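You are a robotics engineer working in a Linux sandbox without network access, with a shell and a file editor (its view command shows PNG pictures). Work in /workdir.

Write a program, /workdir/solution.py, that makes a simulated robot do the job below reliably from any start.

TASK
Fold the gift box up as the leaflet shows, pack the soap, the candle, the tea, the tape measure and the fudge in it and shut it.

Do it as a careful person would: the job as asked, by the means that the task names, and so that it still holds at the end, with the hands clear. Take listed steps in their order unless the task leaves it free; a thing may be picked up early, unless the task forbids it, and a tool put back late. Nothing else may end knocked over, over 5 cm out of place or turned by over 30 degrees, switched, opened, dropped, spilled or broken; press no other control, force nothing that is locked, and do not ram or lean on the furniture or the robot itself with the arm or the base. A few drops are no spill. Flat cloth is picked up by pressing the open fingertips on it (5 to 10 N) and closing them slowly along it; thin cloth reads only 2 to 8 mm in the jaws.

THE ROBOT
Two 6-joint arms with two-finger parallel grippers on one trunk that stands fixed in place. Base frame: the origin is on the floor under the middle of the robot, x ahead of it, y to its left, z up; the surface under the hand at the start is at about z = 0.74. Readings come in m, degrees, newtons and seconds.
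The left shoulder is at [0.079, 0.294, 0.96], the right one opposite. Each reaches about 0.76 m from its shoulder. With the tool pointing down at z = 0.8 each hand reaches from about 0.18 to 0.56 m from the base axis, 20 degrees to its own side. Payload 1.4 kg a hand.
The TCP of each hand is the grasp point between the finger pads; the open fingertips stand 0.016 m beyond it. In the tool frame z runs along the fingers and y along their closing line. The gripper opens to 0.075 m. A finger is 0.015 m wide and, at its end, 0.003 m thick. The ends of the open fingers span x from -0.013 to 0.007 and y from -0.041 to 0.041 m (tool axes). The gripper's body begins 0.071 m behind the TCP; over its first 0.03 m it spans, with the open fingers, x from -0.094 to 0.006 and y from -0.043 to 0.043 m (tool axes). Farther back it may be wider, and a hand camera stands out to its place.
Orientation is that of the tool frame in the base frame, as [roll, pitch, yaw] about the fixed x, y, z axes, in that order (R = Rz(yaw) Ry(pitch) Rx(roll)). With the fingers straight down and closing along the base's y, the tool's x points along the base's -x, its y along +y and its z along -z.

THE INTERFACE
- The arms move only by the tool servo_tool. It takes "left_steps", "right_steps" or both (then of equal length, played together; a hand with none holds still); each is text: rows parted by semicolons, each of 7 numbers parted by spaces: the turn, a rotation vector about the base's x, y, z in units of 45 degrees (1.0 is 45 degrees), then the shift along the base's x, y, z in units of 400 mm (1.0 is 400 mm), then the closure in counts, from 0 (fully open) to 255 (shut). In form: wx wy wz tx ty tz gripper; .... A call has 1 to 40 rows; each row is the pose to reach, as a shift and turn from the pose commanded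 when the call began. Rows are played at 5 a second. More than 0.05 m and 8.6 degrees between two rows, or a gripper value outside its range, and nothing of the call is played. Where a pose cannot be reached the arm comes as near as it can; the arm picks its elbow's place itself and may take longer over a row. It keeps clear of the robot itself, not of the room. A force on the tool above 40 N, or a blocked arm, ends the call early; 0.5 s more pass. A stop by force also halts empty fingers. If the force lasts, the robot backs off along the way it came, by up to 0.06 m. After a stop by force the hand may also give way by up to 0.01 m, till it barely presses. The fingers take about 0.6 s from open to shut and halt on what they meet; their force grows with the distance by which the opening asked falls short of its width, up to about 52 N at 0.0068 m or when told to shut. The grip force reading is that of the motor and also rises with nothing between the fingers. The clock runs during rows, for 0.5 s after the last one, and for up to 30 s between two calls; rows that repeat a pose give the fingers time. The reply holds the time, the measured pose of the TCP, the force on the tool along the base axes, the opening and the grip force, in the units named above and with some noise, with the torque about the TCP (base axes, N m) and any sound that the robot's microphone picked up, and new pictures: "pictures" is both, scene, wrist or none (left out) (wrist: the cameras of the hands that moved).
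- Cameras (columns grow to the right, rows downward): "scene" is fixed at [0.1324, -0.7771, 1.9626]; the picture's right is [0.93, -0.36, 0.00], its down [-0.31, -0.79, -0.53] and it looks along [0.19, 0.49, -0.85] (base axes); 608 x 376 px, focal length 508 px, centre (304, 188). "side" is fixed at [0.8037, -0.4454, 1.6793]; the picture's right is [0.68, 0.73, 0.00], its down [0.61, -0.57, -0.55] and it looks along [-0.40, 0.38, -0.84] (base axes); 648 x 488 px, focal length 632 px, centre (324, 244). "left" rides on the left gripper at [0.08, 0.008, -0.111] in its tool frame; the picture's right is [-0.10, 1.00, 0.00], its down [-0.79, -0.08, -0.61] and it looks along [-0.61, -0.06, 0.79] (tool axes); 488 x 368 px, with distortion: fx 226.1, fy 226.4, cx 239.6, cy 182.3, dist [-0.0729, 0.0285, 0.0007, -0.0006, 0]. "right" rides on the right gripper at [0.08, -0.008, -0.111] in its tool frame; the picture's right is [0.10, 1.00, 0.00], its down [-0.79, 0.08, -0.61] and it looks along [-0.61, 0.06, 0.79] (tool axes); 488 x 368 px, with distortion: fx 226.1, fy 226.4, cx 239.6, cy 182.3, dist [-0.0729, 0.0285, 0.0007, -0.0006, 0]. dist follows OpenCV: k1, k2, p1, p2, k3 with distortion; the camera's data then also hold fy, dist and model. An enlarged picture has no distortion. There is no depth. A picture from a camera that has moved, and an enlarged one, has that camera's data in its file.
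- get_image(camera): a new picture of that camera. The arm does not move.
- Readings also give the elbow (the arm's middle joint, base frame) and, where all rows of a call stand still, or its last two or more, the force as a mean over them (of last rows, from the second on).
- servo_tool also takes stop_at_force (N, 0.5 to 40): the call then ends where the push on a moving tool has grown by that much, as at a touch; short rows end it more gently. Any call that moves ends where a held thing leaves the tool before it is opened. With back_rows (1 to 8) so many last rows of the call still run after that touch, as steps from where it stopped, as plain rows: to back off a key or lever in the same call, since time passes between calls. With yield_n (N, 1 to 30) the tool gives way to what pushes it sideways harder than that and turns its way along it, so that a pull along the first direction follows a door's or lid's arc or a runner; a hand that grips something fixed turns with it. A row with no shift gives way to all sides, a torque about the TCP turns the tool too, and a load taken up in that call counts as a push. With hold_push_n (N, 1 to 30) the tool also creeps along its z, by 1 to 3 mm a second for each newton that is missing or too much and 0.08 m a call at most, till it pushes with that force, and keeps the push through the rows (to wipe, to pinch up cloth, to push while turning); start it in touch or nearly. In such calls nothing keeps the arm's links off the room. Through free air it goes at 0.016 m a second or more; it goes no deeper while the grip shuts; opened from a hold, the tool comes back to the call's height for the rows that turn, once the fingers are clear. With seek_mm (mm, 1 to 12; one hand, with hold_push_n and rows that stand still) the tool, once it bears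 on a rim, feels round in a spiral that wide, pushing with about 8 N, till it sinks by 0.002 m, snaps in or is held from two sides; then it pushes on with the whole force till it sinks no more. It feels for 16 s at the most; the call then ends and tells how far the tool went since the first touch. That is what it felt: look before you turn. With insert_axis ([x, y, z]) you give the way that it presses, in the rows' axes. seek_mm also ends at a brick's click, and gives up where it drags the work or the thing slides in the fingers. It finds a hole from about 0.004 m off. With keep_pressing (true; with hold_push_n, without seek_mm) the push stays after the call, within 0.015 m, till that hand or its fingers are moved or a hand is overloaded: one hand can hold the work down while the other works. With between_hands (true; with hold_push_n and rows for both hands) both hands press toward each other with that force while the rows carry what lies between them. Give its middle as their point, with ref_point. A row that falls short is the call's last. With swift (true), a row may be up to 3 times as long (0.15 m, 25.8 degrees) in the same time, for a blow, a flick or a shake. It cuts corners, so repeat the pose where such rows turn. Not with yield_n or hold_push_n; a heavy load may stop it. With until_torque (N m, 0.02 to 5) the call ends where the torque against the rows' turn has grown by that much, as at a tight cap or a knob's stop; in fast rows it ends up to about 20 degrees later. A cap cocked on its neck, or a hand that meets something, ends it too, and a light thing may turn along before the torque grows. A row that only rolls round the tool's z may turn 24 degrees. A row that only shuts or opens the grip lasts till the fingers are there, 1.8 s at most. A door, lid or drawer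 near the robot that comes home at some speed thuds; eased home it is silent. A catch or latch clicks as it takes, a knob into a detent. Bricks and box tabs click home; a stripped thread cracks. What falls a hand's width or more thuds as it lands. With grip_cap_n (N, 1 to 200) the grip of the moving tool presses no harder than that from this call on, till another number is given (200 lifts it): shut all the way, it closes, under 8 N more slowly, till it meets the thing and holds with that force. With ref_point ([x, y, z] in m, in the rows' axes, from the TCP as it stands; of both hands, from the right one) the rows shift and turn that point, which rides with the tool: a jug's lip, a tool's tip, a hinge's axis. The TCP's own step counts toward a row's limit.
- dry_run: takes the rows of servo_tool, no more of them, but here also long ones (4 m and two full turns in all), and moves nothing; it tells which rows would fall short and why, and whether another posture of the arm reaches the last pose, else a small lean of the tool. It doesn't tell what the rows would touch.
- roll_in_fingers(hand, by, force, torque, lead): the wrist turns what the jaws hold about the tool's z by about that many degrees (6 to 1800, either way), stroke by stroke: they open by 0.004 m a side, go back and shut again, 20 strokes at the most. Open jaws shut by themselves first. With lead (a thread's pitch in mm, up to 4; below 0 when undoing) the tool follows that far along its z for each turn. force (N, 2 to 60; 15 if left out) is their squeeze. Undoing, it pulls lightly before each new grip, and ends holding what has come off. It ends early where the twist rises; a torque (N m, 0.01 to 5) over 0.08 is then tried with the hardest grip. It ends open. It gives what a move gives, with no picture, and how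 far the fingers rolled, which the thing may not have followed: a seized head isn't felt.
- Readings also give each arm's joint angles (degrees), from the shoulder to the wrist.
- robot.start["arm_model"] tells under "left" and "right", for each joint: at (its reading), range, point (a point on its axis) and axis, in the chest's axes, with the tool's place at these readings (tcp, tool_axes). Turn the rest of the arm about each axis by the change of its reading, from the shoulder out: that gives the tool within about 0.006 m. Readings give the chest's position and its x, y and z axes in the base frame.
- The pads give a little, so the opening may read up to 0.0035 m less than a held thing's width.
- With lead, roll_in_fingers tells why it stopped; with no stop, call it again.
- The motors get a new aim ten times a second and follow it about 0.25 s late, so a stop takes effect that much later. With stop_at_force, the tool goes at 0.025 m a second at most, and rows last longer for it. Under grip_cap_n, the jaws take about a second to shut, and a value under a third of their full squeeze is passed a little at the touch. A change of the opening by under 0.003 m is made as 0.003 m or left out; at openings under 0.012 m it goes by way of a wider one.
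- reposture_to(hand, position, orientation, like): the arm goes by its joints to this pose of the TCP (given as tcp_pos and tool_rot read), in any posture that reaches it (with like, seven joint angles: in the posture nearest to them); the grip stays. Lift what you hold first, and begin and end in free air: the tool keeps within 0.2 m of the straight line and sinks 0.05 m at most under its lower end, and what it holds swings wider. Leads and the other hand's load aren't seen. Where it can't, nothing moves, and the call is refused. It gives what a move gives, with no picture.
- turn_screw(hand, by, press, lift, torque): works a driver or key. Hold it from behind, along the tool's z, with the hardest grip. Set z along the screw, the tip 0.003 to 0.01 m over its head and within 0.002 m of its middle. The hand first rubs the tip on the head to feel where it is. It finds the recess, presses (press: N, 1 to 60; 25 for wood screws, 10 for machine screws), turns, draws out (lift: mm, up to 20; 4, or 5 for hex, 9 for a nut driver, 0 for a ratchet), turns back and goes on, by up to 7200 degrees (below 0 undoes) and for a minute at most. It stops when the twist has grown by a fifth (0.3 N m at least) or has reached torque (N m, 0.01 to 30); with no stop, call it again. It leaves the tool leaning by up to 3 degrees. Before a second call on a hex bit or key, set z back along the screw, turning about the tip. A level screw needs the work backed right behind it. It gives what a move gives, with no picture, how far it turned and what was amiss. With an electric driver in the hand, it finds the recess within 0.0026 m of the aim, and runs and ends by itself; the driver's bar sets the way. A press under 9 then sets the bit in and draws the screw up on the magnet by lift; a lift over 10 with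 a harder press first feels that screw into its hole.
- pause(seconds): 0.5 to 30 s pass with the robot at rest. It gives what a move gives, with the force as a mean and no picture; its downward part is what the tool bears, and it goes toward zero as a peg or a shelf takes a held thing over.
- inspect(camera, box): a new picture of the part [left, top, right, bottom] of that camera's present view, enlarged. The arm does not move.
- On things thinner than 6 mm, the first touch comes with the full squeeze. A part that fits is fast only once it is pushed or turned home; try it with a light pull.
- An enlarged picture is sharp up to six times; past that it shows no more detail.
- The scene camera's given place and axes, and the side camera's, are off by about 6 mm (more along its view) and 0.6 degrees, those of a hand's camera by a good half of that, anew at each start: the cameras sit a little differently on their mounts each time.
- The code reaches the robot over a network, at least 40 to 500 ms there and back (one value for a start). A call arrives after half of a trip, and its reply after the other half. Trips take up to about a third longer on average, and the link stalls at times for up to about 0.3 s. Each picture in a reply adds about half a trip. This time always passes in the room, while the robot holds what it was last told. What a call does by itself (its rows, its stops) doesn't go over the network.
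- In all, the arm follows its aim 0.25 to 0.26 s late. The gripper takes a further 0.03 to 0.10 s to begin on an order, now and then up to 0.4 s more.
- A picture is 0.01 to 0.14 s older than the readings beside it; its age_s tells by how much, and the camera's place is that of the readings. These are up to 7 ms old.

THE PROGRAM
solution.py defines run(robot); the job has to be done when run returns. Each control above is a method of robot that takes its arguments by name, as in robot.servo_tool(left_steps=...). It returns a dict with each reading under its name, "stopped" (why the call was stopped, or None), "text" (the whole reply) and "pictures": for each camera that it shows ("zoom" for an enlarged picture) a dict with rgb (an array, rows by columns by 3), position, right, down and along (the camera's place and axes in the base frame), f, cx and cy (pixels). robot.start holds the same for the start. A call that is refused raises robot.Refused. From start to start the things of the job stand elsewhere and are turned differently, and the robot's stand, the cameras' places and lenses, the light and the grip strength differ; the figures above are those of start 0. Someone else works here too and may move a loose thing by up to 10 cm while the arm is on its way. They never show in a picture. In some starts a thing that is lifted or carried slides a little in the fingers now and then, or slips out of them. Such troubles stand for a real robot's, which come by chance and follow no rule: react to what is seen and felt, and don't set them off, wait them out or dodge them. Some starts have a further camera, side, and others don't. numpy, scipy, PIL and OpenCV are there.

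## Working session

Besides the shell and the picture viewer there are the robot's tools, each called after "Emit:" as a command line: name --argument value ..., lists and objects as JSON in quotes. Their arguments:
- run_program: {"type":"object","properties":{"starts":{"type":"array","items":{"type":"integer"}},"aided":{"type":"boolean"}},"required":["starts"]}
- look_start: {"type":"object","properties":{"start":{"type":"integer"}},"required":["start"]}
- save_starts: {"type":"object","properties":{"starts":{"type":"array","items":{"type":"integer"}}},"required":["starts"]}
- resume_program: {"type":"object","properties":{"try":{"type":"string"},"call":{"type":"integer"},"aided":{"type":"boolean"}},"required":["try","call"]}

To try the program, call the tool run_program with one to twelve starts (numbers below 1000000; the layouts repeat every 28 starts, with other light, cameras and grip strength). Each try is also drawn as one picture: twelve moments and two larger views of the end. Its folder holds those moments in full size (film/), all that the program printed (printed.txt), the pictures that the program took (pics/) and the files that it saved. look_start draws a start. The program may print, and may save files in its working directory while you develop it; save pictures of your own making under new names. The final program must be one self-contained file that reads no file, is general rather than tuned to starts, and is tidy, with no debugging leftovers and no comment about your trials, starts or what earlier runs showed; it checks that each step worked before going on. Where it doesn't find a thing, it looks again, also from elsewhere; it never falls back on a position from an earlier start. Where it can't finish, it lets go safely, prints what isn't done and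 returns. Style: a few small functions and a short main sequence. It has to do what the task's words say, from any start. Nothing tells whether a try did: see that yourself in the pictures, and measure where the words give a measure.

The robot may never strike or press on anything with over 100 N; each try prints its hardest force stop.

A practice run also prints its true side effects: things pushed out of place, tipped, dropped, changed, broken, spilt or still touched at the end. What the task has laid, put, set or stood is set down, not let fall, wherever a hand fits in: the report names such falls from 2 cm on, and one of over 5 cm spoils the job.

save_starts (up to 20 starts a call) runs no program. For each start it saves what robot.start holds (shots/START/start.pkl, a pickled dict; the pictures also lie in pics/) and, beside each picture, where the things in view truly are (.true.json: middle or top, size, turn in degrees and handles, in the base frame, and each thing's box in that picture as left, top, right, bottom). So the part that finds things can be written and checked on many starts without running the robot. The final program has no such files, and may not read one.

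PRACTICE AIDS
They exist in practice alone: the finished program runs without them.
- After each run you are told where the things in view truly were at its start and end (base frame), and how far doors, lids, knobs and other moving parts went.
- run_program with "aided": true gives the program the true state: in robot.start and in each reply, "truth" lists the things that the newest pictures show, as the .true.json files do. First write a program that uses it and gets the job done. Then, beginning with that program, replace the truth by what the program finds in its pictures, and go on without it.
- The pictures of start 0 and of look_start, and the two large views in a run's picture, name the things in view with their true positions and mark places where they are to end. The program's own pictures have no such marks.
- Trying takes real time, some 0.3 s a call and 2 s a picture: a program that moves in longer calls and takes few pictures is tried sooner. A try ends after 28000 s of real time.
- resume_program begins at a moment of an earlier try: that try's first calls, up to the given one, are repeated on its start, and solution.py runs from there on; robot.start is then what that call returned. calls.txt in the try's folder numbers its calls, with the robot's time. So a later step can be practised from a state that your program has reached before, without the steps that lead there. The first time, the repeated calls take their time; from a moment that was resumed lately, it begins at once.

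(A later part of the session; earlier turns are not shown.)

```bash
cd /workdir; cat dev/look.py dev/slide.py dev/box.py dev/things.py dev/dbg.py; cat tmp/sim.py
```

```text
# ---------------------------------------------------------------- looking


def picture(job, camera, about=None):
    """A new view from a camera; of the scene camera, enlarged round these points if any are given."""
    if about is None:
        shot = job.robot.get_image(camera=camera)['pictures'][camera]
    else:
        uv = job.scene.project(job.sight.camera(job.scene), about)
        corners = np.clip([uv.min(0) - 12, uv.max(0) + 12], 0, job.scene.size).ravel()
        shot = job.robot.inspect(camera=camera, box=[int(v) for v in corners])['pictures']['zoom']
    if camera not in job.gains:
        job.gains[camera] = white_balance(shot['rgb'])
    view = View(camera, shot, job.gains[camera])
    if camera in SIDE:
        view.q = ik(camera, view.given @ inv(job.sight.mounts[camera])) + job.arms[camera].bent() - job.arms[camera].q
    keep_view(job, view, shot)
    return view


def swing_arms(job, swings):
    """Swing both arms, tucked up high, to these angles of their first joints."""
    job.play_together({hand: [(T, WIDE, FREE) for T in arm.place(np.linspace(arm.solve(arm.goal), np.r_[swings[hand], np.radians([0, -8, -6, 0, 0])], 7))]
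                       for hand, arm in job.arms.items()})


def calibrate(job, view):
    """Learn from a view of the flat blank how the arm and the camera are off. If the blank has been moved, it is sought anew."""
    sight = job.sight
    before = sight.x.copy(), sight.P.copy()
    for lost in (False, True):
        if lost:
            sight.x[BOX] = search_box(sight, [view], (.15, .15, 40))[0]
            sight.loosen(BOX, (.02, .02, 3))
        fits, belied = sight.absorb(view).sum(1)
        log('  cal', view.camera, fits, belied, sight.x[BOX], 'wob', np.round(sight.x[WOBBLE] * 1000, 1))
        if belied <= .15 * fits:
            break
        sight.x, sight.P = before[0].copy(), before[1].copy()
    job.box = planar(*sight.x[BOX])
    for hand, arm in job.arms.items():
        arm.correct(stand_pose(sight.x), sight.x[OFFSET[hand]].copy())


def viewpoints(job, hand, view, count=6):
    """Hand poses, as unlike each other as can be, from which the camera sees much of the blank's edge."""
    arm, n = job.arms[hand], 3000
    p = apply(job.box, BALANCE) + RANDOM.uniform((-.3, -.35, .085), (.1, .35, .17), (n, 3))
    T = upright(hand, p) @ spin('x', RANDOM.uniform(-30, 30, n)) @ spin('y', RANDOM.uniform(-25, 25, n)) @ spin('z', RANDOM.uniform(-100, 100, n))
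    T = T[ease(job, hand, T, WIDE) > 9]
    uv = view.project(T @ inv(TIP) @ job.sight.mounts[hand], apply(job.box, rim(job.angles))[panel_at(rim(job.angles) * 1.04) < 0])
    shown = ((uv > 10) & (uv < (478, 165))).all(-1).sum(-1)
    T = T[shown >= .55 * shown.max()]
    q, chosen = arm.solve(T), [0]
    for _ in range(count):
        chosen.append(norm((q[:, None] - q[chosen]) * (1.5, 2, 2, 1.5, 1.5, 1)).min(1).argmax())
    chosen, here = chosen[1:], arm.q
    while chosen:
        k = chosen.pop(abs(q[chosen] - here).max(1).argmin())
        here = q[k]
        yield T[k]


def look_round(job):
    """Views of the whole table: from both hands, high up, and from the scene camera with the arms out of its way."""
    views = []
    for degrees in (5, -32, 45):
        swing_arms(job, {hand: np.radians(side * degrees) for hand, side in SIDE.items()})
        views += [picture(job, hand) for hand in SIDE]
    swing_arms(job, job.aside)
    job.scene = picture(job, 'scene')
    return [job.scene] + views


def search_table(job, views, name):
    T, fit = search_thing(job, views, name, job.edge + np.arange(-.02, .65, .004), np.arange(*job.ends, .004))
    log('  found', name, I_(T[:2, 3] * 1000), '%.0f fit %.2f' % (heading(T), fit))
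    if fit < .4:
        raise Trouble('the %s is nowhere to be seen' % name)
    return T


def survey(job):
    """Find the blank, the table, the leaflet and the things, and calibrate both arms on the blank."""
    sight, views = job.sight, look_round(job)
    sight.x[BOX] = find_blank(sight, views[:5])
    for view in views[:5]:
        calibrate(job, view)
    for hand in SIDE:
        job.edge, job.ends = find_table(sight, views[1:])
        job.leaflet, _ = find_leaflet(sight, views[1:5], job.edge)
        own = [view for view in views if view.camera == hand]
        for T in viewpoints(job, hand, own[0]):
            with contextlib.suppress(Trouble):
                travel(job, hand, T)
            own.append(picture(job, hand))
            calibrate(job, own[-1])
        sight.absorb_tips(own)
        rest(job, hand)
    calibrate(job, picture(job, 'scene', apply(job.box, rim(job.angles))))
    sight.x[WOBBLE] = 0
    job.things = {name: search_table(job, views, name) for name in THINGS}
    job.square = 180 if abs(heading(job.box)) > 90 else 0
    job.front = 'left' if job.square else 'right'


def look_at_box(job, hand, turned=(), slid=.008):
    """See where the box is and how it is folded, after a move that was to turn these panels and may have slid it so far.
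    If it does not look as it should, the arms go out of the way and it is sought farther round."""
    sight, found = job.sight, []
    for far in (slid, .07):
        about = apply(job.box, rim(job.angles)) + np.multiply([[(-1, -1, 0)], [(-1, 1, 0)], [(1, -1, 0)], [(1, 1, 0)]], far)
        views = [picture(job, 'scene', about.reshape(-1, 3)), picture(job, hand)]
        sight.expect(job.box, job.angles, min(far, .02))
        if far > .01:
            sight.x[BOX] = search_box(sight, views[:1], (2 * far, 2 * far, 10 + 400 * far))[0]
        fits, belied = sight.follow(views, turned)
        found.append((fits - 3 * belied, sight.x[BOX].tolist(), sight.x[ANGLES].tolist()))
        job.seen = belied < .2 * fits and fits > 60
        if job.seen:
            break
        log('  unsure', fits, belied)
        for own in SIDE:
            rest(job, own)
    sight.x[WOBBLE] = 0
    _, place, angles = max(found)
    job.box = planar(*place)
    job.angles.update(zip(NAMES, angles), WT=angles[NAMES.index('IW')])


def look_for(job, name, hand):
    """See where a thing is now. True if the hand could stay where it is, False if the thing had to be sought from all round."""
    before, near = job.things[name], np.arange(-.14, .14, .004)
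    views = [picture(job, hand)]
    if job.arms[hand].goal[2, 2] > -.9:
        views.append(picture(job, 'scene', apply(before, THINGS[name].outline(.11))))
    T, fit = search_thing(job, views, name, before[0, 3] + near, before[1, 3] + near)
    log('  sees %.2f' % fit)
    if fit < .55:
        for own in SIDE:
            rest(job, own)
        T = search_table(job, look_round(job), name)
    job.things[name] = planar(*T[:2, 3], heading(before) + wrap(heading(T) - heading(before), THINGS[name].alike) * (THINGS[name].alike > 15))
    return fit >= .55


# ---------------------------------------------------------------- sliding the box about

SLACK = .012
PRESS_POINTS = ([('base', x, y) for x in (-.04, 0, .04) for y in (-.045, 0, .045)]
                + [('LID', x, y) for x in (-.04, 0, .04) for y in (.03, .085, .13)]
                + [(name, x, .025) for name in ('FW', 'IW', 'LF') for x in (-.045, .045)])


def press_points(job):
    """Points of the box that lie flat on the table, in its frame."""
    frames = folded(job.angles)
    P = np.array([apply(frames[name], (x, y, CARD / 2)) for name, x, y in PRESS_POINTS if frames[name][2, 2] > .998])
    return P[off_things(job, apply(job.box, P)) > .01]


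def plan_drag(job, path):
    """A point for each hand to press on, and how many poses of the path they can lead the box through."""
    points = press_points(job)
    P = apply(path, points)
    raised = rim(job.angles)
    raised = raised[raised[:, 2] > .012]
    able, q = {}, {}
    for hand, arm in job.arms.items():
        T = upright(hand, P, most=40, steady=True)
        q[hand] = arm.solve(T)
        able[hand] = np.minimum(ease(job, hand, T, 0, 15), ease(job, hand, shift(z=.06) @ T, 0)) - 99 * (P[..., 0] < job.edge + .02)
        if len(raised):
            able[hand] -= 99 * np.array([[clear_of_box(tip, 0, apply(B, raised)) < .008 for tip in tips] for B, tips in zip(path, T)])
    gap = between_arms(job, {'left': q['left'][:, :, None], 'right': q['right'][:, None]})
    score = np.minimum(np.minimum(able['left'][:, :, None], able['right'][:, None]), (gap - .03) / .003)
    span = norm(points[:, None] - points)
    score = np.minimum.accumulate(score - 99 * (span < .15))
    n = (score > 1).sum(0)
    i, j = np.unravel_index(np.argmax(10 * n + .5 * np.where(score > 1, score, 10).min(0).clip(0, 10) + 12 * span.clip(0, .3)
                                      + RANDOM.uniform(0, 3 * job.mishaps, n.shape)), n.shape)
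    return {'left': points[i], 'right': points[j]}, n[i, j]


def drag(job, tracks, force):
    """Press shut fingertips on something flat and lead them along their tracks: they grip it better than the table does."""
    poses = {hand: upright(hand, P, most=40, steady=True) for hand, P in tracks.items()}
    for hand in sorted(poses, key=lambda hand: apart(job.arms[hand].goal, poses[hand][0])[0]):
        travel(job, hand, shift(z=.07) @ poses[hand][0], 0)
        job.move(hand, shift(z=.008) @ poses[hand][0], step=.02)
    paths = {}
    for hand, T in poses.items():
        way = np.gradient(tracks[hand], axis=0)
        pulls = np.c_[.47 * force * way / (norm(way)[:, None] + .0005), 0 * way]
        paths[hand] = ([(T[0], 0, push) for push in [FREE] + job.arms[hand].pressing(T[0], down(force))]
                       + [(P, 0, down(force) + pull) for P, pull in zip(T, pulls)] + [(T[-1], 0, down(force) + pulls[-1])] * 2
                       + [(T[-1], 0, down(force) * part) for part in (1, .6, .3, 0)]
                       + [(shift(z=z) @ T[-1], 0, FREE) for z in (.01, .03, .05, .07)])
    job.play_together(paths)


def wall_grips(job):
    """The ways to hold the box by a wall that stands."""
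    ways, frames = [], folded(job.angles)
    for name in ('RS', 'LS', 'FW'):
        if job.angles[name] > 60 and (name != 'FW' or tilt(job, 'IW') > 170):
            card = rim(job.angles, .01, without=[name, 'WT', 'IW'])
            for along, yaw, slant in itertools.product((-.05, 0, .05), (0, 180), (-15, 0, 15, 30)):
                T = frames[name] @ shift(along, .029, .0035 * (name == 'FW')) @ spin('x', 90) @ spin('z', yaw) @ spin('y', slant)
                if clear_of_box(T, .04, card) > .005:
                    ways += [Way(hand, np.array([T, shift(z=.05) @ T]), .04, abs(slant) * .05) for hand in SIDE]
    return ways


def lead_by_wall(job, way, spot):
    hand = way.hand
    T = way.poses(on_the_way(job.box, spot, 3 + int((apart(job.box, spot) / (.015, .05)).max())))
    rest(job, OTHER[hand])
    travel(job, hand, T[0, 1], way.width, height=.075)
    job.move(hand, T[0, 0], step=.015)
    job.play(hand, [(T[0, 0], 0, FREE)] * 5 + [(P, 0, FREE) for P in T[:, 0]] + [(T[-1, 0], 0, FREE)] * 2, grip_cap_n=200); note(job, 'led')
    job.box = spot
    back_off(job, hand, .03)


def slide_box(job, spot):
    """Slide the box toward the spot as far as one hold goes: by a wall if one stands, else pressed down by both hands."""
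    path = on_the_way(job.box, spot, 10)
    scores = {way: np.minimum.accumulate(way.score(job, path)) for way in wall_grips(job)}
    way = max(scores, key=lambda way: (scores[way] > 1).sum() + .1 * scores[way].clip(0, 9).mean(), default=None)
    if way and (n := (scores[way] > 1).sum()) > 2:
        log('lead %d/11 by' % n, way.hand, I_(way.poses(np.eye(4))[0, :3, 3] * 1000))
        with attempt(job, way.hand, slid=.012):
            lead_by_wall(job, way, path[n - 1])
        return
    points, n = plan_drag(job, path)
    log('drag %d/11 by' % n, *[I_(p[:2] * 1000) for p in points.values()])
    if n < 2:
        raise Trouble('no hold to slide the box by')
    for hand in SIDE:
        rest(job, hand)
    far = max(norm(apply(path[n - 1], p) - apply(path[0], p)) for p in points.values())
    path = on_the_way(job.box, path[n - 1], 3 + int(far / .008), 1 + SLACK / (far + .003))
    tracks = {hand: apply(path, p) for hand, p in points.items()}
    with attempt(job, 'left', slid=.02):
        try:
            drag(job, tracks, (16, 12, 9)[job.mishaps % 3])
        finally:
            job.box = path[np.argmin(sum(norm((P - job.arms[hand].tip()[:3, 3])[:, :2]) for hand, P in tracks.items()))]


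def arrange(job, steps, later=list):
    """Have the box where these steps can be done, if possible the later ones too, and return the way for each."""
    spot = None
    for _ in range(10):
        ways, scores = zip(*(best(job, ways) for ways in steps()))
        if min(scores) > (4 + 3 * min(job.mishaps, 2) if spot is None else 2):
            return ways
        if spot is None:
            spot, score = find_spot(job, steps() + later())
            if score < 4:
                spot, score = max((spot, score + 3), find_spot(job, steps()), key=lambda found: found[1])
            log('spot %s %.0f score %.1f (here %.1f)' % (spot[:2, 3].round(3), heading(spot), score, min(scores)))
            if score < min(scores) + 2 and min(scores) > 0:
                return ways
            if score < 0:
                break
        slide_box(job, spot)
    raise Trouble('found no place for the box that suits the next step')


# ---------------------------------------------------------------- the box


def mirrored(points):
    return [(-x, y) for x, y in points[::-1]]


def both(*points):
    return list(points) + mirrored(points)


# The flat blank in mm, x to the box's right and y toward the lid: parent, hinge, outward heading, outline.
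PANELS = {
    'base': (None, (0, 0), 90, both((86.5, -91.7), (86.5, 91.6))),
    'FW': ('base', (0, -91.7), -90, both((88, -140.5), (88, -91.7))),
    'WT': ('FW', (0, -140.5), -90, both((85, -147.4), (87, -140.5))),
    'IW': ('WT', (0, -147.4), -90, both((32, -196), (33, -199), (64, -199), (65, -196), (81, -196), (84.5, -147.4))),
    'BW': ('base', (0, 91.6), 90, both((88, 91.6), (88, 140.7))),
    'LID': ('BW', (0, 140.7), 90, both((82, 140.7), (82, 313.6))),
    'LF': ('LID', (0, 313.6), 90, both((78, 313.6), (66, 354))),
    'RS': ('base', (86.5, 0), 0, [(86.5, -90), (135.6, -90), (135.6, 90), (86.5, 90)]),
    'RFE': ('RS', (112, -88), -90, [(90, -150), (124, -150), (134, -130), (134, -88), (90, -88)]),
    'RBE': ('RS', (112, 88), 90, [(90, 88), (134, 88), (134, 125), (124, 146), (90, 146)]),
    'RLW': ('LID', (82, 242), 0, [(82, 147), (96, 152), (110, 168), (122, 192), (122, 292), (82, 308)]),
}
PANELS.update({'L' + name[1:]: (parent.replace('RS', 'LS'), (-x, y), 180 - way, mirrored(shape))
               for name, (parent, (x, y), way, shape) in PANELS.items() if name[0] == 'R'})
CARD = .003
HINGES = {name: planar(x / 1000, y / 1000, way - 90) @ shift(z=CARD / 2) for name, (_, (x, y), way, _) in PANELS.items()}
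SHAPES = {name: apply(inv(HINGES[name]), vec(*np.transpose(p[3]) / 1000, CARD / 2)) for name, p in PANELS.items()}
WIDTH = dict({name: shape[:, 1].max() for name, shape in SHAPES.items()}, IW=.0486)
BALANCE = (0, .062, 0)
CREASE = .29


def folded(angles):
    """Each panel's frame in the box's: on its crease, x along that, y out along the panel, z to its inside."""
    out = {'base': HINGES['base']}
    for name, (parent, *_) in list(PANELS.items())[1:]:
        out[name] = out[parent] @ inv(HINGES[parent]) @ HINGES[name] @ spin('x', angles[name])
    return out


def along_edges(shape, step):
    return np.vstack([np.linspace(a, b, 1 + int(norm(b - a) / step), endpoint=False) for a, b in zip(shape, np.roll(shape, -1, 0))])


def rim(angles, step=.02, without=()):
    """Points along the edges of all panels."""
    return np.vstack([apply(T, along_edges(SHAPES[name], step)) for name, T in folded(angles).items() if name not in without])


# ---------------------------------------------------------------- the things to pack

HEIGHT = .02


class Thing:
    """Size, corner radii, turn of symmetry, the top's colour against the wood's, grip force, and the place in the box with the hand's lean there."""

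    def __init__(self, length, width, corners, alike, colour, squeeze, slot, border=0., bright=0.):
        self.length, self.width, self.corners, self.alike = length, width, np.broadcast_to(corners, 4), alike
        self.colour, self.squeeze, self.slot, self.border, self.bright = colour, squeeze, slot, border, bright
        self.radius = norm(self.outline()).max()

    def outline(self, grown=0., z=0.):
        """Evenly spaced points round the thing, so far outside it."""
        arcs = [shift(x * (self.length / 2 - r), y * (self.width / 2 - r)) @ spin('z', 90 * k + np.arange(0, 91, 30)) @ shift(r)
                for k, ((x, y), r) in enumerate(zip(((1, 1), (-1, 1), (-1, -1), (1, -1)), self.corners))]
        P = np.concatenate(arcs + arcs[:1])[:17, :2, 3]
        run = np.r_[0, np.cumsum(norm(np.diff(P, axis=0)))]
        return vec(*(np.interp(np.linspace(0, run[-1], 32, endpoint=False), run, c) * (1 + 2 * grown / size) for c, size in zip(P.T, (self.length, self.width))), z)


THINGS = {'tape measure': Thing(.05, .048, (.02, .01, .004, .012), 90, (.04, -.85, .1, .5), 14, (.048, .003, 0, 0)),
          'candle': Thing(.054, .054, .027, 15, (-.15, .26, .09, .075), 14, (.007, .051, 90, 0), border=.004, bright=.95),
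          'fudge': Thing(.072, .036, .001, 180, (.7, .22, .45, .25), 6, (.036, -.051, 0, -7)),
          'tea': Thing(.066, .048, .001, 180, (-.15, .14, .085, .07), 10, (-.04, -.045, 0, -7), bright=.85),
          'soap': Thing(.07, .045, .001, 180, (-.04, .55, .13, .18), 12, (-.049, .02, 90, 7), bright=.6)}


import pickle, base64, time
np.set_printoptions(precision=4, suppress=True, linewidth=170)
_LOG = open('out.txt', 'w')
_N = [0]
def log(*a):
    print(*a, file=_LOG, flush=True)
def box_pose(truth):
    b = {t['name']: t for t in truth}
    if 'gift box' not in b: return None
    c, yaw = np.array(b['gift box']['centre']), b['gift box']['yaw']
    if 'gift box lid' in b and 'centre' in b['gift box lid']:
        d = np.array(b['gift box lid']['centre']) - c
        y2 = np.degrees(np.arctan2(d[1], d[0])) - 90
        if norm(d[:2]) > .2 and abs(wrap(y2 - yaw)) < .8: yaw = y2
    return planar(*c[:2], yaw)
def short(n):
    return ''.join(w[0] for w in n.split()).upper() if n not in ('lid',) else 'LID'
def true_angles(r):
    return {short(t['name'][9:]): round(t['now'], 1) for t in r.get('truth', []) if 'now' in t}
def cal8(g):
    x = np.array([0.01322, 0.00102, -0.00486, 0.0014, -0.02191, 0.00088, -0.01167, 0.00363, 0.00643, 0.0281, 0.00969, -0.00982, -0.00143, -0.00138, -0.01006, -0.0001, 0.00406, 0.00419, -0.01617, 0.00846, 0.00167, 0.05641, 0.02362, 0.02681, -0.0016, -0.00121, 0.00245, -0.00284, 0.00526, 0.0042])
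    for h, k in (('left', 6), ('right', 18)):
        a = g.arms[h]
        a.stand = pose((0, 0, .22)) @ twist(x[:6]) @ pose((0, 0, -.96)); a.offset = x[k:k + 6]; a.goal = a.tip()
I_ = lambda v: ','.join('%.0f' % x for x in v)
_A = {}
def changed(g):
    new = {k: v for k, v in true_angles(g.now).items() if abs(v - _A.get(k, 0)) > .7}
    _A.update(new)
    return ' '.join('%s=%.1f' % kv for kv in sorted(new.items()))
def note(g, tag=''):
    B = g.box
    log('[%d %.0fs]' % (_N[0], g.now['time_s']), tag, changed(g),
        *['| %s %s d %s F %s w %.1f f %.0f' % (h[0], I_((inv(B) @ a.tip())[:3, 3] * 1000), I_(B[:3, :3].T @ (a.tip() - a.goal)[:3, 3] * 1000), I_(B[:3, :3].T @ g.now[h + '_wrist_force']),
          g.now[h + '_grip_width'] * 1000, g.now[h + '_grasp_force']) for h, a in g.arms.items() if a.goal[2, 3] < .1])
_SH = []
def closeup(g, h, w=60, c=(240, 160)):
    z = g.robot.inspect(camera=h, box=[c[0] - w, c[1] - w * 3 // 4, c[0] + w, c[1] + w * 3 // 4])
    add_shot(z['pictures']['zoom']['rgb'][::-1, ::-1])
def fixed_view(g, cam='side', at=(0, 0, .02), w=70):
    if not hasattr(g, '_fv'):
        try: g._fv = cam, g.robot.get_image(camera=cam)['pictures'][cam]
        except g.robot.Refused: g._fv = 'scene', g.robot.get_image(camera='scene')['pictures']['scene']
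    cam, p = g._fv
    X = np.array([p['right'], p['down'], p['along']]) @ (apply(g.box, at) + (0, 0, .74) - p['position'])
    c = (p['cx'] + p['f'] * X[0] / X[2], p['cy'] + p['f'] * X[1] / X[2])
    z = g.robot.inspect(camera=cam, box=[int(v) for v in (c[0] - w, c[1] - w * 3 // 4, c[0] + w, c[1] + w * 3 // 4)])
    add_shot(z['pictures']['zoom']['rgb']); g.now = dict(g.now, truth=z.get('truth', []) + g.robot.get_image(camera='scene').get('truth', [])); return z
def add_shot(im, n=4):
    im = cv2.resize(np.ascontiguousarray(im), (400, 300), interpolation=cv2.INTER_AREA)
    im = (255 * (im / 255.) ** .7).astype(np.uint8).copy()
    cv2.putText(im, str(len(_SH)), (4, 16), 0, .6, (255, 255, 0), 2)
    _SH.append(im); S = _SH + [0 * im] * (-len(_SH) % n)
    cv2.imwrite('sheet.png', np.vstack([np.hstack(S[i:i + n]) for i in range(0, len(S), n)])[..., ::-1])
class Counted:
    def __init__(self, robot):
        self.robot, self.start, self.Refused = robot, robot.start, robot.Refused
    def __getattr__(self, name):
        def call(**k):
            _N[0] += 1
            r = self.last = getattr(self.robot, name)(**k)
            for l in r.get('text', '').split('\n'):
                if not l.startswith(('time_s', 'left_', 'right_', 'chest', 'left joints', 'right joints', 'truth', 'stops so far')) and l.strip() and name in ('servo_tool', 'pause'): log('  NOTE', _N[0], l.replace('the force on the tool passed its limit', 'LIMIT').replace('(the readings are from after the stop); the commanded pose is now the measured one', '')[:160], *[r[h + '_wrist_force'] for h in SIDE if r['stopped']])
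            return r
        return call
def checkpoint(g, name, say=1):
    d = {k: v for k, v in g.__dict__.items() if k not in ('robot', 'now', 'arms', 'pics', 'sight', 'scene')}
    d['_sight'] = g.sight.__dict__; d['_scene'] = {k: getattr(g.scene, k) for k in ('camera', 'q', 'given', 'lens', 'dist', 'size')} if hasattr(g, 'scene') else None
    pickle.dump((_N[0], d, {h: a.__dict__ for h, a in g.arms.items()}), open('cp_%s.pkl' % name, 'wb'))
    if say: log('CHECKPOINT', name, _N[0])
def restore(g, blob):
    _N[0], d, arms = pickle.loads(base64.b64decode(blob))
    g.sight.__dict__.update(d.pop('_sight')); g.scene = View.__new__(View); g.scene.__dict__.update(d.pop('_scene')); g.__dict__.update({'mishaps': 0, 'aside': {h: s * np.radians(60) for h, s in SIDE.items()}, **d})
    g.angles = {k: float(v) for k, v in g.angles.items()}
    for h, a in arms.items(): g.arms[h].__dict__.update(a if 'way' in a else dict(a, way=np.sign(a['lead']), lead=np.sign(a['lead'])))
def stages(robot, steps):
    r = Counted(robot)
    if RESUME and 'left_joint angles' not in r.start: r.start = r.pause(seconds=.5); extra = 1
    else: extra = 0
    if not RESUME: g = Job(r)
    else:
        g = Job.__new__(Job); Rig.__init__(g, r); g.sight = Sight.__new__(Sight)
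        done, blob = RESUME[min(RESUME, key=lambda t: abs(t + .7 * extra - r.start['time_s']))]
        restore(g, blob); _N[0] += extra; steps = steps[[n for n, _ in steps].index(done) + 1:]
    try:
        for name, step in steps:
            step(g); checkpoint(g, name)
    except Trouble as e:
        log('TROUBLE', e)
    except Exception:
        import traceback; log(traceback.format_exc())
_V = []
def keep_view(job, view, shot):
    r = job.robot.last; _V.append(r.get('truth', []))
    d = dict(n=_N[0], camera=view.camera, shot={k: v for k, v in shot.items() if k != 'rgb'}, png=cv2.imencode('.png', shot['rgb'])[1], gains=job.gains[view.camera], q=view.q, truth=r.get('truth'),
             x=job.sight.x.copy(), P=job.sight.P.copy(), angles=dict(job.angles), box=getattr(job, 'box', None), mounts=job.sight.mounts,
             read={h: joints(h, job.now) for h in SIDE}, rawq={h: a.q for h, a in job.arms.items()}, way={h: a.way for h, a in job.arms.items()}, time=job.now['time_s'], tag=_TAG[0], things=dict(job.things), D=getattr(job, 'D', None))
    with open('views.pkl', 'ab') as f: pickle.dump(d, f)
_TAG = [None]
FALLBACK = True
_look_at_box, _look_for, _survey = look_at_box, look_for, survey
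def survey(job):
    _survey(job)
    t = box_pose(_V[-1])
    if t is not None: job.D = job.box @ inv(t)
    log('time', job.now['time_s'], 'edge %.3f' % job.edge, I_(np.array(job.ends) * 1000), 'box', I_(job.box[:2, 3] * 1000), '%.0f' % heading(job.box))
def look_at_box(job, hand, turned=(), slid=.008):
    _TAG[0] = (hand, list(turned), slid); before = job.box; t0 = time.process_time()
    _look_at_box(job, hand, turned, slid); _TAG[0] = None
    truth = _V[-2] + _V[-1]; t = box_pose(truth); M = inv(before) @ job.box
    s = '[%d %.0fs %.1f] look moved %s fits %d/%d%s' % (_N[0], job.now['time_s'], time.process_time() - t0, I_(np.r_[M[:2, 3] * 1000, heading(M)]), *job.sight.counts.sum(1), '' if job.seen else ' UNSURE')
    A = true_angles({'truth': truth})
    if t is None or not hasattr(job, 'D'):
        s += ' ' + ' '.join('%s=%.0f' % (n, job.angles[n]) for n in NAMES if n in turned or abs(job.angles[n] - _A.get(n, 0)) > 3); _A.update(job.angles)
    else:
        E = inv(job.D @ t) @ job.box; s += ' err %s,%.1f' % (I_(E[:2, 3] * 1000), heading(E))
        if norm(E[:2, 3]) > .007 or abs(heading(E)) > 2.5:
            s += ' BOXWRONG'
            if FALLBACK: job.box = job.D @ t
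        if 'IW' in A and 'WT' in A: A['IW'] = A['WT'] = (A['IW'] + A['WT']) / 2
        for n, a in A.items():
            e = job.angles[n] - a; bad = abs(e) > (3 if n in ('IW', 'WT') else 6)
            if n != 'WT' and (n in turned or abs(e) > 3 or abs(a - _A.get(n, 0)) > 2): s += ' %s=%.1f(%+.1f)%s' % (n, a, e, '!' * int(bad)); _A[n] = a
            if bad and FALLBACK: job.angles[n] = float(a)
    log(s); checkpoint(job, str(_N[0]), 0)
def look_for(job, name, hand):
    _TAG[0] = name; before = job.things[name]
    seen = _look_for(job, name, hand); _TAG[0] = None
    t = [t for t in _V[-1] if t['name'] == name]; M = inv(before) @ job.things[name]
    s = '[%d %.0fs] %s moved %s' % (_N[0], job.now['time_s'], name, I_(np.r_[M[:2, 3] * 1000, heading(M)]))
    if t and hasattr(job, 'D'):
        E = inv(job.D @ planar(*t[0]['centre'][:2], t[0]['yaw'])) @ job.things[name]; s += ' err %s z %.0f' % (I_(np.r_[E[:2, 3] * 1000, wrap(heading(E), THINGS[name].alike)]), t[0]['centre'][2] * 1000)
    log(s)
    return seen
ALL = [('survey', survey), ('clear', clear_table), ('sides', lambda j: fold_up(j, 'LS', 'RS')), ('ears', fold_ears), ('front', lock_front), ('wings', lambda j: fold_up(j, 'LF', 'LLW', 'RLW')), ('pack', pack_all), ('shut', shut_lid)]
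"""Ideal-world planner test: python3 tmp/sim.py RUN [FROM] ; uses cp_survey of that run"""
exec(open('/workdir/tmp/vl.py').read())
import os; os.makedirs('/tmp/fk',exist_ok=True)
class R:
    def __init__(s): s.start=pickle.load(open('/workdir/shots/2/start.pkl','rb')); s.now=dict(s.start); s.t=0; s.calls=0; s.w=.06
    def servo_tool(s,**k):
        s.calls+=1; r=dict(s.now,text='',stopped=None)
        for h in SIDE:
            if h+'_steps' in k:
                T0=G.arms[h].sent; rows=np.array([x.split() for x in k[h+'_steps'].split(';')],float)
                for i,x in enumerate(rows):
                    T=pose(T0[:3,3]+.4*x[3:6],Rotation.from_rotvec(x[:3]*np.pi/4).as_matrix()@T0[:3,:3]); q=ik(h,T)
                    if leeway(q)<-1: print('  !! leeway',h,round(leeway(q),1),np.degrees(q).round()); break
                q=np.degrees(G.arms[h].solve(G.arms[h].goal)); sd=SIDE[h]
                r[h+'_joint angles']=[-sd*q[0],q[1],0,q[2]+90,q[3]+90,sd*q[4]+90,sd*q[5]]
                r[h+'_grip_width']=max(s.w if k.get('grip_cap_n',99)<19 else .003,.075*(1-rows[-1,6]/255))
        r['time_s']+=.2*len(rows)+.8; s.now=r; return r
rng=np.random.default_rng(1)
def sim(run,frm='survey',upto=7,quiet=False):
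    global G, look_at_box, look_for, grip_as_seen, note, reach_for
    r=R(); G=g=Job(r); restore(g,base64.b64encode(open(glob.glob('/workdir/runs/%s*/cp_%s.pkl'%(run,frm))[0],'rb').read()))
    for h,a in g.arms.items():
        q=np.degrees(a.q); sd=SIDE[h]; r.now[h+'_joint angles']=[-sd*q[0],q[1],0,q[2]+90,q[3]+90,sd*q[4]+90,sd*q[5]]
    if 1:
        V=load(run); g.sight.x[WOBBLE]=0; g.things={n:search_table(g,[mkview(d) for d in V[:7]],n) for n in THINGS}
    def look_at_box(job,hand,turned=(),slid=0):
        r.w=.06
        k=1 if slid>.01 else .35
        job.box=job.box@shift(y=.06)@planar(*(rng.normal(size=3)*(.007*k,.007*k,3*k*k)))@shift(y=-.06)
        if job.angles['FW']>80: job.angles.update(WT=90,IW=90,FW=90)
    def look_for(job,name,hand): r.w=THINGS[name].width; return True
    note=lambda *a:0
    names=[n for n,_ in ALL]
    for n,f in ALL[names.index(frm)+1:upto]:
        t0=time.time()
        try: f(g)
        except Trouble as e: print('TROUBLE',n,e); return g
        print('== %s %.0fs cpu %.0f'%(n,r.now['time_s'],time.time()-t0))
    if upto>=7:
        try: arrange(g, lambda: [wall_holds(g), flap_lifts(g), lid_sweeps(g)])
        except Trouble as e: print('TROUBLE lid',e)
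    return g
if __name__=='__main__': sim(*sys.argv[1:3])
```

```bash
cd /workdir; sed -n 95,228p dev/sight.py; cat tmp/simall.sh tmp/smoke.py; cat mk.py | head -40
```

```text
        depth = (np.sign(eye[..., 2]) * CARD / 2 - eye[..., 2]) / (rays[..., 2] + 1e-12)
        hits = panel_at(apply(np.array(list(HINGES.values())), eye + depth[..., None] * rays)) == np.arange(len(F))[:, None]
        return np.where((hits & (depth > 0)).any(0), np.where(hits & (depth > 0), depth, 9).argmin(0), -1)

    def in_view(self, view, x, without=()):
        """The marks where teal should be seen to end, and whether the table or only the card's cut edge lies beyond."""
        marks = np.flatnonzero(~np.isin(MARK_PANEL, [NAMES.index(name) for name in without]))
        uv, out, face = self.edges(view, x, marks)
        cut = ((self.edges(view, x, marks, -face)[0] - uv) * out).sum(-1) * MARK_CUT[marks]
        free = self.first_hit(view, x, uv + 3 * out) < 0
        keep = (self.first_hit(view, x, uv - 1.5 * out) == MARK_PANEL[marks]) & (free | (cut > 1.2))
        keep &= ((uv > 4) & (uv < view.size - 5)).all(-1)
        return marks[keep], free[keep]

    def absorb(self, view, without=()):
        """Move the estimate till the marks lie on the picture's edges. Counts for each panel the marks that fit and those belied."""
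        self.x[WOBBLE] = self.P[WOBBLE] = self.P[:, WOBBLE] = 0
        self.loosen(WOBBLE, SPREAD[WOBBLE])
        x, steps, known = self.x, np.sqrt(self.P.diagonal()) * 1e-3, np.linalg.inv(self.P)
        for shrink in (1, .7, .5, .3, .2, .1, .05, 0):
            marks, free = self.in_view(view, x, without)
            uv, out, face = self.edges(view, x, marks)
            H = ((self.edges(view, x + np.diag(steps), marks, face)[0] - uv) * out).sum(-1).T / steps
            reach = np.minimum(2 * np.sqrt((H @ self.P * H).sum(1)), 40) * shrink + 1.5
            miss, found = edge_near(view, uv, out, reach)
            step = 0 * x
            for _ in range(4):
                weight = found / (1.2 + reach / 1.5) ** 2 / (1 + ((miss - H @ step) / (.4 + reach / 4)) ** 2)
                P = np.linalg.inv(known + H.T * weight @ H)
                step = self.x - x + P @ (H.T @ (weight * (miss + H @ (x - self.x))))
            x = x + step
        self.x, self.P = x, P
        fits = found & (abs(miss - H @ step) < 1.3)
        belied = ~fits & ((sample(view.warm, uv - 3 * out) > .7) | (free & (sample(view.teal, uv + 3 * out) > .7)))
        view.x, view.fits, view.belied = x, marks[fits], marks[belied]
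        return np.array([np.bincount(MARK_PANEL[marks[which]], minlength=len(NAMES)) for which in (fits, belied)])

    def absorb_tips(self, views):
        """Learn how a hand's camera sits from where it shows the open fingertips."""
        def shown(x):
            return views[0].project(self.mounts[views[0].camera] @ twist(x[..., MOUNT[views[0].camera]]), [(.005, y, .016) for y in (-.0395, .0395)])
        image, uv = np.median([view.green for view in views], 0), shown(self.x)
        miss = ([tip_near(image, p) for p in uv] - uv).ravel()
        H = (shown(self.x + 1e-6 * np.eye(len(self.x))) - uv).reshape(-1, 4).T / 1e-6
        trust = np.linalg.inv(H @ self.P @ H.T + .16 * np.eye(4))
        log('  tips', miss, miss @ trust @ miss)
        if miss @ trust @ miss < 40:
            gain = self.P @ H.T @ trust
            self.x, self.P = self.x + gain @ miss, self.P - gain @ H @ self.P

    def mismatch(self, view, X, names):
        """For each state, the pixels that belie it: teal beside the card, wood on a face, and plain teal on the cut edges of these panels."""
        C, F = self.camera(view, view.x), panel_poses(X)
        outlines = [np.int32(8 * view.project(C, apply(F[:, k, None] @ shift(z=np.array([-.5, .5]) * CARD), P))) for k, P in enumerate(OUTLINES)]
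        middles = np.array([apply(F[:, k], P.mean(0)) for k, P in enumerate(OUTLINES)])
        order = np.argsort(-norm(middles - C[:3, 3]) - (middles[..., 2] < .006), 0).T
        marks = np.flatnonzero(MARK_CUT & np.isin(MARK_PANEL, [NAMES.index(name) for name in names]))
        uv, out, face = self.edges(view, X, marks)
        across = self.edges(view, X, marks, -face)[0] - uv
        plain = sample(cv2.erode(view.teal, np.ones((5, 5))), uv + across / 2) * ((across * out).sum(-1) > 2)
        counts = []
        for i in range(len(X)):
            image = np.zeros(view.teal.shape, np.uint8)
            for k in order[i].tolist():
                cv2.fillPoly(image, outlines[k][i, :1], 255, shift=3)
                cv2.polylines(image, outlines[k][i], True, k + 1, THICK, shift=3)
            shown = image[tuple(np.int32(uv[i] + .5).clip(0, view.size - 1).T[::-1])] == MARK_PANEL[marks] + 1
            counts.append(np.vdot(view.teal, image == 0) + np.vdot(view.warm, image == 255) + CUTW * plain[i, shown].sum())
        return np.array(counts)

    def scan(self, views, name, before):
        """Set a crease to the angle that the pictures belie least, between the one it had before and the one expected."""
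        k = ANGLES.start + NAMES.index(name)
        expected, step = self.expected[k], 1 if name in ('IW', 'BW', 'LID') else 2
        angles = expected + np.arange(min(before - expected, 0) // step * step - 12 * step, max(before - expected, 0) + 12.1 * step, step)
        angles = angles[angles > (-35 if name[-1] == 'E' else -2 * step)]
        cost = PRIOR * np.log1p(((angles - expected) / (2.5 * step)) ** 2)
        for view in views:
            X = np.tile(view.x, (len(angles), 1))
            X[:, ANGLES], X[:, k] = self.x[ANGLES], angles
            cost += self.mismatch(view, X, family(name))
        self.x[k] = angles[cost.argmin()]

    def expect(self, box, angles, slid):
        """Start from this guess at the box. What is known of the robot stays as it is."""
        self.x[BOX] = *box[:2, 3], heading(box)
        self.x[ANGLES] = [(angles['WT'] + angles['IW']) / 2 if name == 'IW' else angles[name] for name in NAMES]
        self.P, self.expected = np.diag(SPREAD ** 2) * 1e-4, self.x.copy()
        self.loosen(BOX, (slid, slid, 250 * slid))
        self.loosen(ANGLES, [0 if name in ('base', 'WT') else 2 if name in RANGE else 4 for name in NAMES])

    def follow(self, views, turned):
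        """Fit the box by the panels that were left alone, find the turned ones, given with their former angles, and fit it all together."""
        P = self.P.copy()
        for view in views:
            self.absorb(view, [part for name in turned for part in family(name)])
        P[BOX, BOX] = np.diag([.003, .003, 1]) ** 2
        for _ in range(3):
            for name in [*turned, *turned][:2 * len(turned) - 1]:
                self.scan(views, name, turned[name])
            self.P = P.copy()
            fits, belied = self.counts = sum(self.absorb(view) for view in views)
            turned = {name: angle for name, angle, good, bad in zip(NAMES, self.x[ANGLES], fits, belied) if bad > 4 + good / 3 and name not in ('base', 'WT')}
            if not turned:
                break
        return fits.sum(), belied.sum()


def edge_near(view, uv, out, reach):
    """How far outward of each point teal gives way to wood or a cut edge, and whether it does within reach."""
    s = np.arange(-np.ceil(1.5 * reach.max(initial=1)) - 5, np.ceil(1.5 * reach.max(initial=1)) + 5.1, .5)
    teal, yellow, green = np.moveaxis(sample(view.maps, uv[:, None] + s[:, None] * out[:, None]), -1, 0)

    def at(values, d):
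        return values[:, 10 + d:len(s) - 10 + d]
    light = at(green, -4) + 10
    drop = (at(teal, -2) - at(teal, 2)) / light
    real = (at(teal, -4) > .3 * light) & (np.max([at(yellow, d) for d in (2, 4, 6, 9)], 0) > .1 * light) & (at(green, 10) > 0)
    peak = real & (drop > .12) & (drop >= np.roll(drop, 1, 1)) & (drop >= np.roll(drop, -1, 1))
    s = s[10:-10]
    worth = np.where(peak & (abs(s) <= 1.5 * reach[:, None]), np.minimum(drop, .35) * np.exp(-(s / reach[:, None]) ** 2), 0)
    k, rows = worth.argmax(1).clip(1, len(s) - 2), np.arange(len(uv))
    a, b, c = (drop[rows, k + d] for d in (-1, 0, 1))
    return s[k] + .25 * np.clip((a - c) / np.minimum(a - 2 * b + c, -1e-6), -1, 1), worth.max(1, initial=0) > 0


def tip_near(image, uv):
    """The top of the dark wedge near a pixel."""
    X, Y = np.meshgrid(uv[0] + np.arange(-14, 14, .2), uv[1] + np.arange(-12, 20, .2))
    patch = sample(image, vec(X, Y))
    parts = cv2.connectedComponents(np.uint8(patch < (np.percentile(patch[-25:], 8) + np.median(patch[:50])) / 2))[1]
    finger = parts == parts[-1, patch[-1].argmin()]
    top = finger.any(1).argmax()
    return X[top:top + 10][finger[top:top + 10]].mean(), Y[top, 0]
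#!/bin/bash
printf '%s\n' "$@" | OMP_NUM_THREADS=1 OPENBLAS_NUM_THREADS=1 xargs -P 2 -I{} sh -c 'python3 tmp/sim.py {} > /tmp/sim_{}.txt 2>&1'
for r in "$@"; do echo "$r $(grep -o 'edge [0-9.]*' runs/$r/out.txt | head -1): drags $(grep -c '^drag' /tmp/sim_$r.txt) leads $(grep -c '^lead' /tmp/sim_$r.txt) draws $(grep -c '^draw' /tmp/sim_$r.txt) leeway $(grep -c '!!' /tmp/sim_$r.txt) cpu $(grep '^==' /tmp/sim_$r.txt | awk '{s+=$5} END {print s}') $(grep '^==' /tmp/sim_$r.txt | tail -1) $(grep 'TROUBLE\|Error' /tmp/sim_$r.txt | head -1)"; done
"""runs solution.py's run() against a dummy robot to catch plain errors"""
import os, sys, pickle, glob, numpy as np, cv2
os.makedirs('/tmp/smoke', exist_ok=True); os.chdir('/tmp/smoke')
ns = {}; exec(compile(open('/workdir/solution.py').read(), 'solution.py', 'exec'), ns)
S = pickle.load(open('/workdir/shots/2/start.pkl', 'rb'))
class R:
    class Refused(Exception): pass
    def __init__(s): s.start = dict(S, time_s=next(iter(ns['RESUME']), 0), pictures={} if ns['RESUME'] else S['pictures']); s.n = 0
    def __getattr__(s, name):
        def call(**k):
            s.n += 1
            if s.n > int(sys.argv[1]): raise SystemExit
            return dict(S, text='', stopped=None, truth=[], pictures=dict(S['pictures'], zoom=S['pictures']['scene']))
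        return call
try: ns['run'](R())
except SystemExit: pass
print(open('out.txt').read()[-int(sys.argv[2]) if len(sys.argv) > 2 else -600:])
"""mk.py [RUN:CALL_OR_STAGE[:STAGE_DONE] ...]"""
import sys, glob, base64, pickle, re
parts = open('/workdir/parts.txt').read().split()
src = ''.join(open('/workdir/' + p).read() for p in parts)
res = {}
for a in sys.argv[1:]:
    a = a.split(':')
    f = glob.glob('/workdir/runs/%s*/cp_%s.pkl' % (a[0], a[1]))[0]
    b = open(f, 'rb').read(); n = pickle.loads(b)[0]
    t = [float(l.split()[1]) for l in open(f.rsplit('/', 1)[0] + '/calls.txt') if l.split()[0] == str(n)][0]
    res[t] = (a[-1], base64.b64encode(b).decode())
    print('resume', f.split('/')[3], 'call', n, 't', t)
open('/workdir/solution.py', 'w').write(src + '\nRESUME = %r\n' % (res,))
```

```bash
cd /workdir; cat dev/find.py | sed -n 1,101p; sed -n 1,60p dev/sight.py
```

```text
# ---------------------------------------------------------------- finding things on the table

RANDOM = np.random.default_rng(0)


def narrow(score, guesses, jitters, size):
    """The best (x, y, turn) and its score, by breeding ever closer guesses from the best ones."""
    for jitter in jitters:
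        top = guesses[np.argsort(-score(planar(*guesses.T)))[:25]]
        guesses = np.vstack([top, np.repeat(top, 20, 0) + RANDOM.normal(size=(500, 3)) * (jitter, jitter, 57 * jitter / size)])
    scores = score(planar(*guesses.T))
    return guesses[scores.argmax()], scores.max()


def scatter(middle, spread, n):
    return middle + RANDOM.uniform(-1, 1, (n, 3)) * spread


def search_box(sight, views, spread):
    """The box pose that lays the most of the model's rim on teal, and how many views' worth of it that is."""
    inward = MARK_PLACE + .008 * np.cross((0, 0, 1), MARK_ALONG)
    P = apply(inv(planar(*sight.x[BOX])) @ panel_poses(sight.x)[MARK_PANEL], inward[:, None])[::8, 0]
    shots = [(view, sight.camera(view), view.teal - view.warm) for view in views]

    def score(B):
        return sum(sample(image, view.project(C, apply(B, P))).mean(-1) for view, C, image in shots)
    return narrow(score, scatter(sight.x[BOX], spread, 10000), (.02, .01, .005, .002), .2)


def find_blank(sight, views):
    """Of the poses that single views suggest for the flat box, the one whose edges all of them bear out best."""
    found = []
    for view in views:
        trial = copy.deepcopy(sight)
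        trial.x[BOX] = .45, 0, 0
        trial.x[BOX] = search_box(trial, [view], (.3, .45, 180))[0]
        fits, belied = sum(trial.absorb(other).sum(1) for other in [view] + views)
        found.append((fits - 2 * belied, *trial.x[BOX]))
    log('  blank', np.array(found)[:, 0])
    if max(found)[0] < 150:
        raise Trouble('the flat box is nowhere to be seen')
    return max(found)[1:]


def search_thing(job, views, name, xs, ys):
    """Where on the table, near a 4 mm grid, a thing's top is best filled with its colour and set off from the rest, and how well (up to 1)."""
    thing, grid = THINGS[name], vec(*np.meshgrid(xs, ys), 0)
    shots = [(view, job.sight.camera(view), view.showing(thing)) for view in views]
    rings = np.vstack([thing.outline(grown - thing.border, z) for grown, z in ((-.002, HEIGHT), (-.006, HEIGHT), (.002, HEIGHT), (.007, HEIGHT), (.002, 0), (.007, 0))])

    def shades(P):
        return np.array([sample(mask, view.project(C, P)) for view, C, mask in shots])

    def possible(P):
        return (P[..., 0] > job.edge - .01) & (P[..., 1] > job.ends[0]) & (P[..., 1] < job.ends[1]) & (off_leaflet(job, P) > .025)

    def scores(T):
        inside, above, below = np.split(shades(apply(T, rings) + (0, 0, 1) * floor_under(job, T)[..., None, None]), 3, -1)
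        return (inside - np.minimum(above, below)).mean(-1).clip(0) * possible(T[..., :3, 3])
    seen = shades(grid + (0, 0, HEIGHT)).sum(0)
    blobs = cv2.blur(seen, (9, 9)) - 1.3 * cv2.blur(seen, (23, 23)) - 99 * ~possible(grid)
    seeds = grid.reshape(-1, 3)[RANDOM.choice(np.argsort(-blobs.ravel())[:100], 600)]
    place, _ = narrow(lambda T: (scores(T) ** 2).sum(0), scatter(seeds, (.005, .005, 180), 600), (.004, .0015, .0005), thing.radius)
    return planar(*place), scores(planar(*place)).max()


def floor_under(job, T):
    """The height of what a thing lies on: the card or the table."""
    return CARD * (panel_at((inv(job.box) @ T)[..., :3, 3]) == 0)


def on_table(sight, views, P):
    """For points of the table's plane, how many views more show wood there than something grey or white."""
    votes = 0
    for view in views:
        image = view.like(0, 0, .13, .16) - view.like(-.15, .3, .12, .11)
        image[int(.42 * len(image)):][view.green[int(.42 * len(image)):] < 75] = 0
        votes = votes + sample(image, view.project(sight.camera(view), P.reshape(-1, 3))).reshape(P.shape[:-1])
    return votes


def find_table(sight, views):
    """The table's near edge and its right and left end."""
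    def start(axis, along, across):
        P = vec(*(along[:, None], across)[::1 - 2 * axis], 0)
        return along[np.argmin(np.cumsum(on_table(sight, views, P).sum(1)))]
    edge = start(0, np.arange(.1, .45, .002), np.arange(-.5, .5, .02))
    return edge, [start(1, side * np.arange(.9, .4, -.004), edge + np.arange(.04, .3, .01)) for side in (-1, 1)]


def find_leaflet(sight, views, edge):
    """The foot of the leaflet, with y away from the robot, and how well it stands out."""
    foot = np.linspace(-.2, .2, 21)
    white, wood = vec(foot, .012, 0), np.vstack([vec(foot, -.012, 0), vec([[-.235], [.235]], np.linspace(0, .02, 6), 0).reshape(-1, 3)])

    def score(T):
        return on_table(sight, views, apply(T, wood)).clip(-1, 1).mean(-1) - on_table(sight, views, apply(T, white)).clip(-1, 1).mean(-1)
    place, fit = narrow(score, scatter((edge + .45, 0, -90), (.17, .45, 30), 6000), (.015, .006, .003), .2)
    return planar(*place), fit / 2


# ---------------------------------------------------------------- fitting the box, and the robot's own errors, to pictures

NAMES = list(PANELS)
STAND, SCENE, BOX, ANGLES, WOBBLE = slice(0, 3), slice(27, 33), slice(33, 36), slice(36, 36 + len(NAMES)), slice(-6, None)
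OFFSET = {'left': slice(3, 9), 'right': slice(15, 21)}
MOUNT = {'left': slice(9, 15), 'right': slice(21, 27)}
SPREAD = np.r_[.015, .02, .02, ([.02, .02, .02, .04, .04, .04] + [.003, .003, .006] + [.007] * 3) * 2, [.015] * 3, [.015] * 3,
               .02, .02, 3, [.01] * len(NAMES), [.002] * 6]
RANGE = {'FW': 110, 'IW': 93, 'BW': 110, 'LID': 110}


def blank_map():
    """Which panel covers each half millimetre of the flat blank, counted from 1."""
    image = np.zeros((1400, 700), np.uint8)
    for k, name in enumerate(NAMES):
        cv2.fillPoly(image, [np.int32(np.round((np.array(PANELS[name][3]) + (175, 250)) * 2))], k + 1)
    return image


BLANK = blank_map()


def panel_at(P):
    i, j = (np.clip(np.round((P[..., k] + low) * 2000), 0, size - 1).astype(int) for k, low, size in ((1, .25, 1400), (0, .175, 700)))
    return BLANK[i, j].astype(int) - 1


def edge_marks(step=.005):
    """Points on the panels' edges: panel, place and direction in its frame, and whether the card is cut there."""
    marks = []
    for k, name in enumerate(NAMES):
        for a, b in zip(SHAPES[name], np.roll(SHAPES[name], -1, 0)):
            n, along = int(norm(b - a) / step), (b - a) / norm(b - a)
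            for p in a + np.outer((np.arange(n) + .5) / max(n, 1), b - a):
                marks.append((k, p, along, panel_at(apply(HINGES[name], p + .001 * np.cross(along, (0, 0, 1)))) < 0))
    return [np.array(part) for part in zip(*marks)]


MARK_PANEL, MARK_PLACE, MARK_ALONG, MARK_CUT = edge_marks()
OUTLINES = [along_edges(shape, .03) for shape in SHAPES.values()]
THICK, CUTW, PRIOR = 3, 10, 40


def family(name):
    return [name] + [child for other in NAMES if PANELS[other][0] == name for child in family(other)]


def stand_pose(x):
    return shift(.3, 0, x[..., 0]) @ pose(R=rot('x', x[..., 1]) @ rot('y', x[..., 2])) @ shift(-.3, 0, -.74)


def panel_poses(x):
    angles = dict(zip(NAMES, np.moveaxis(x[..., ANGLES], -1, 0)))
    frames = folded({**angles, 'WT': angles['IW']})
    return planar(*np.moveaxis(x[..., BOX], -1, 0))[..., None, :, :] @ np.stack(np.broadcast_arrays(*frames.values()), -3)


class Sight:
```

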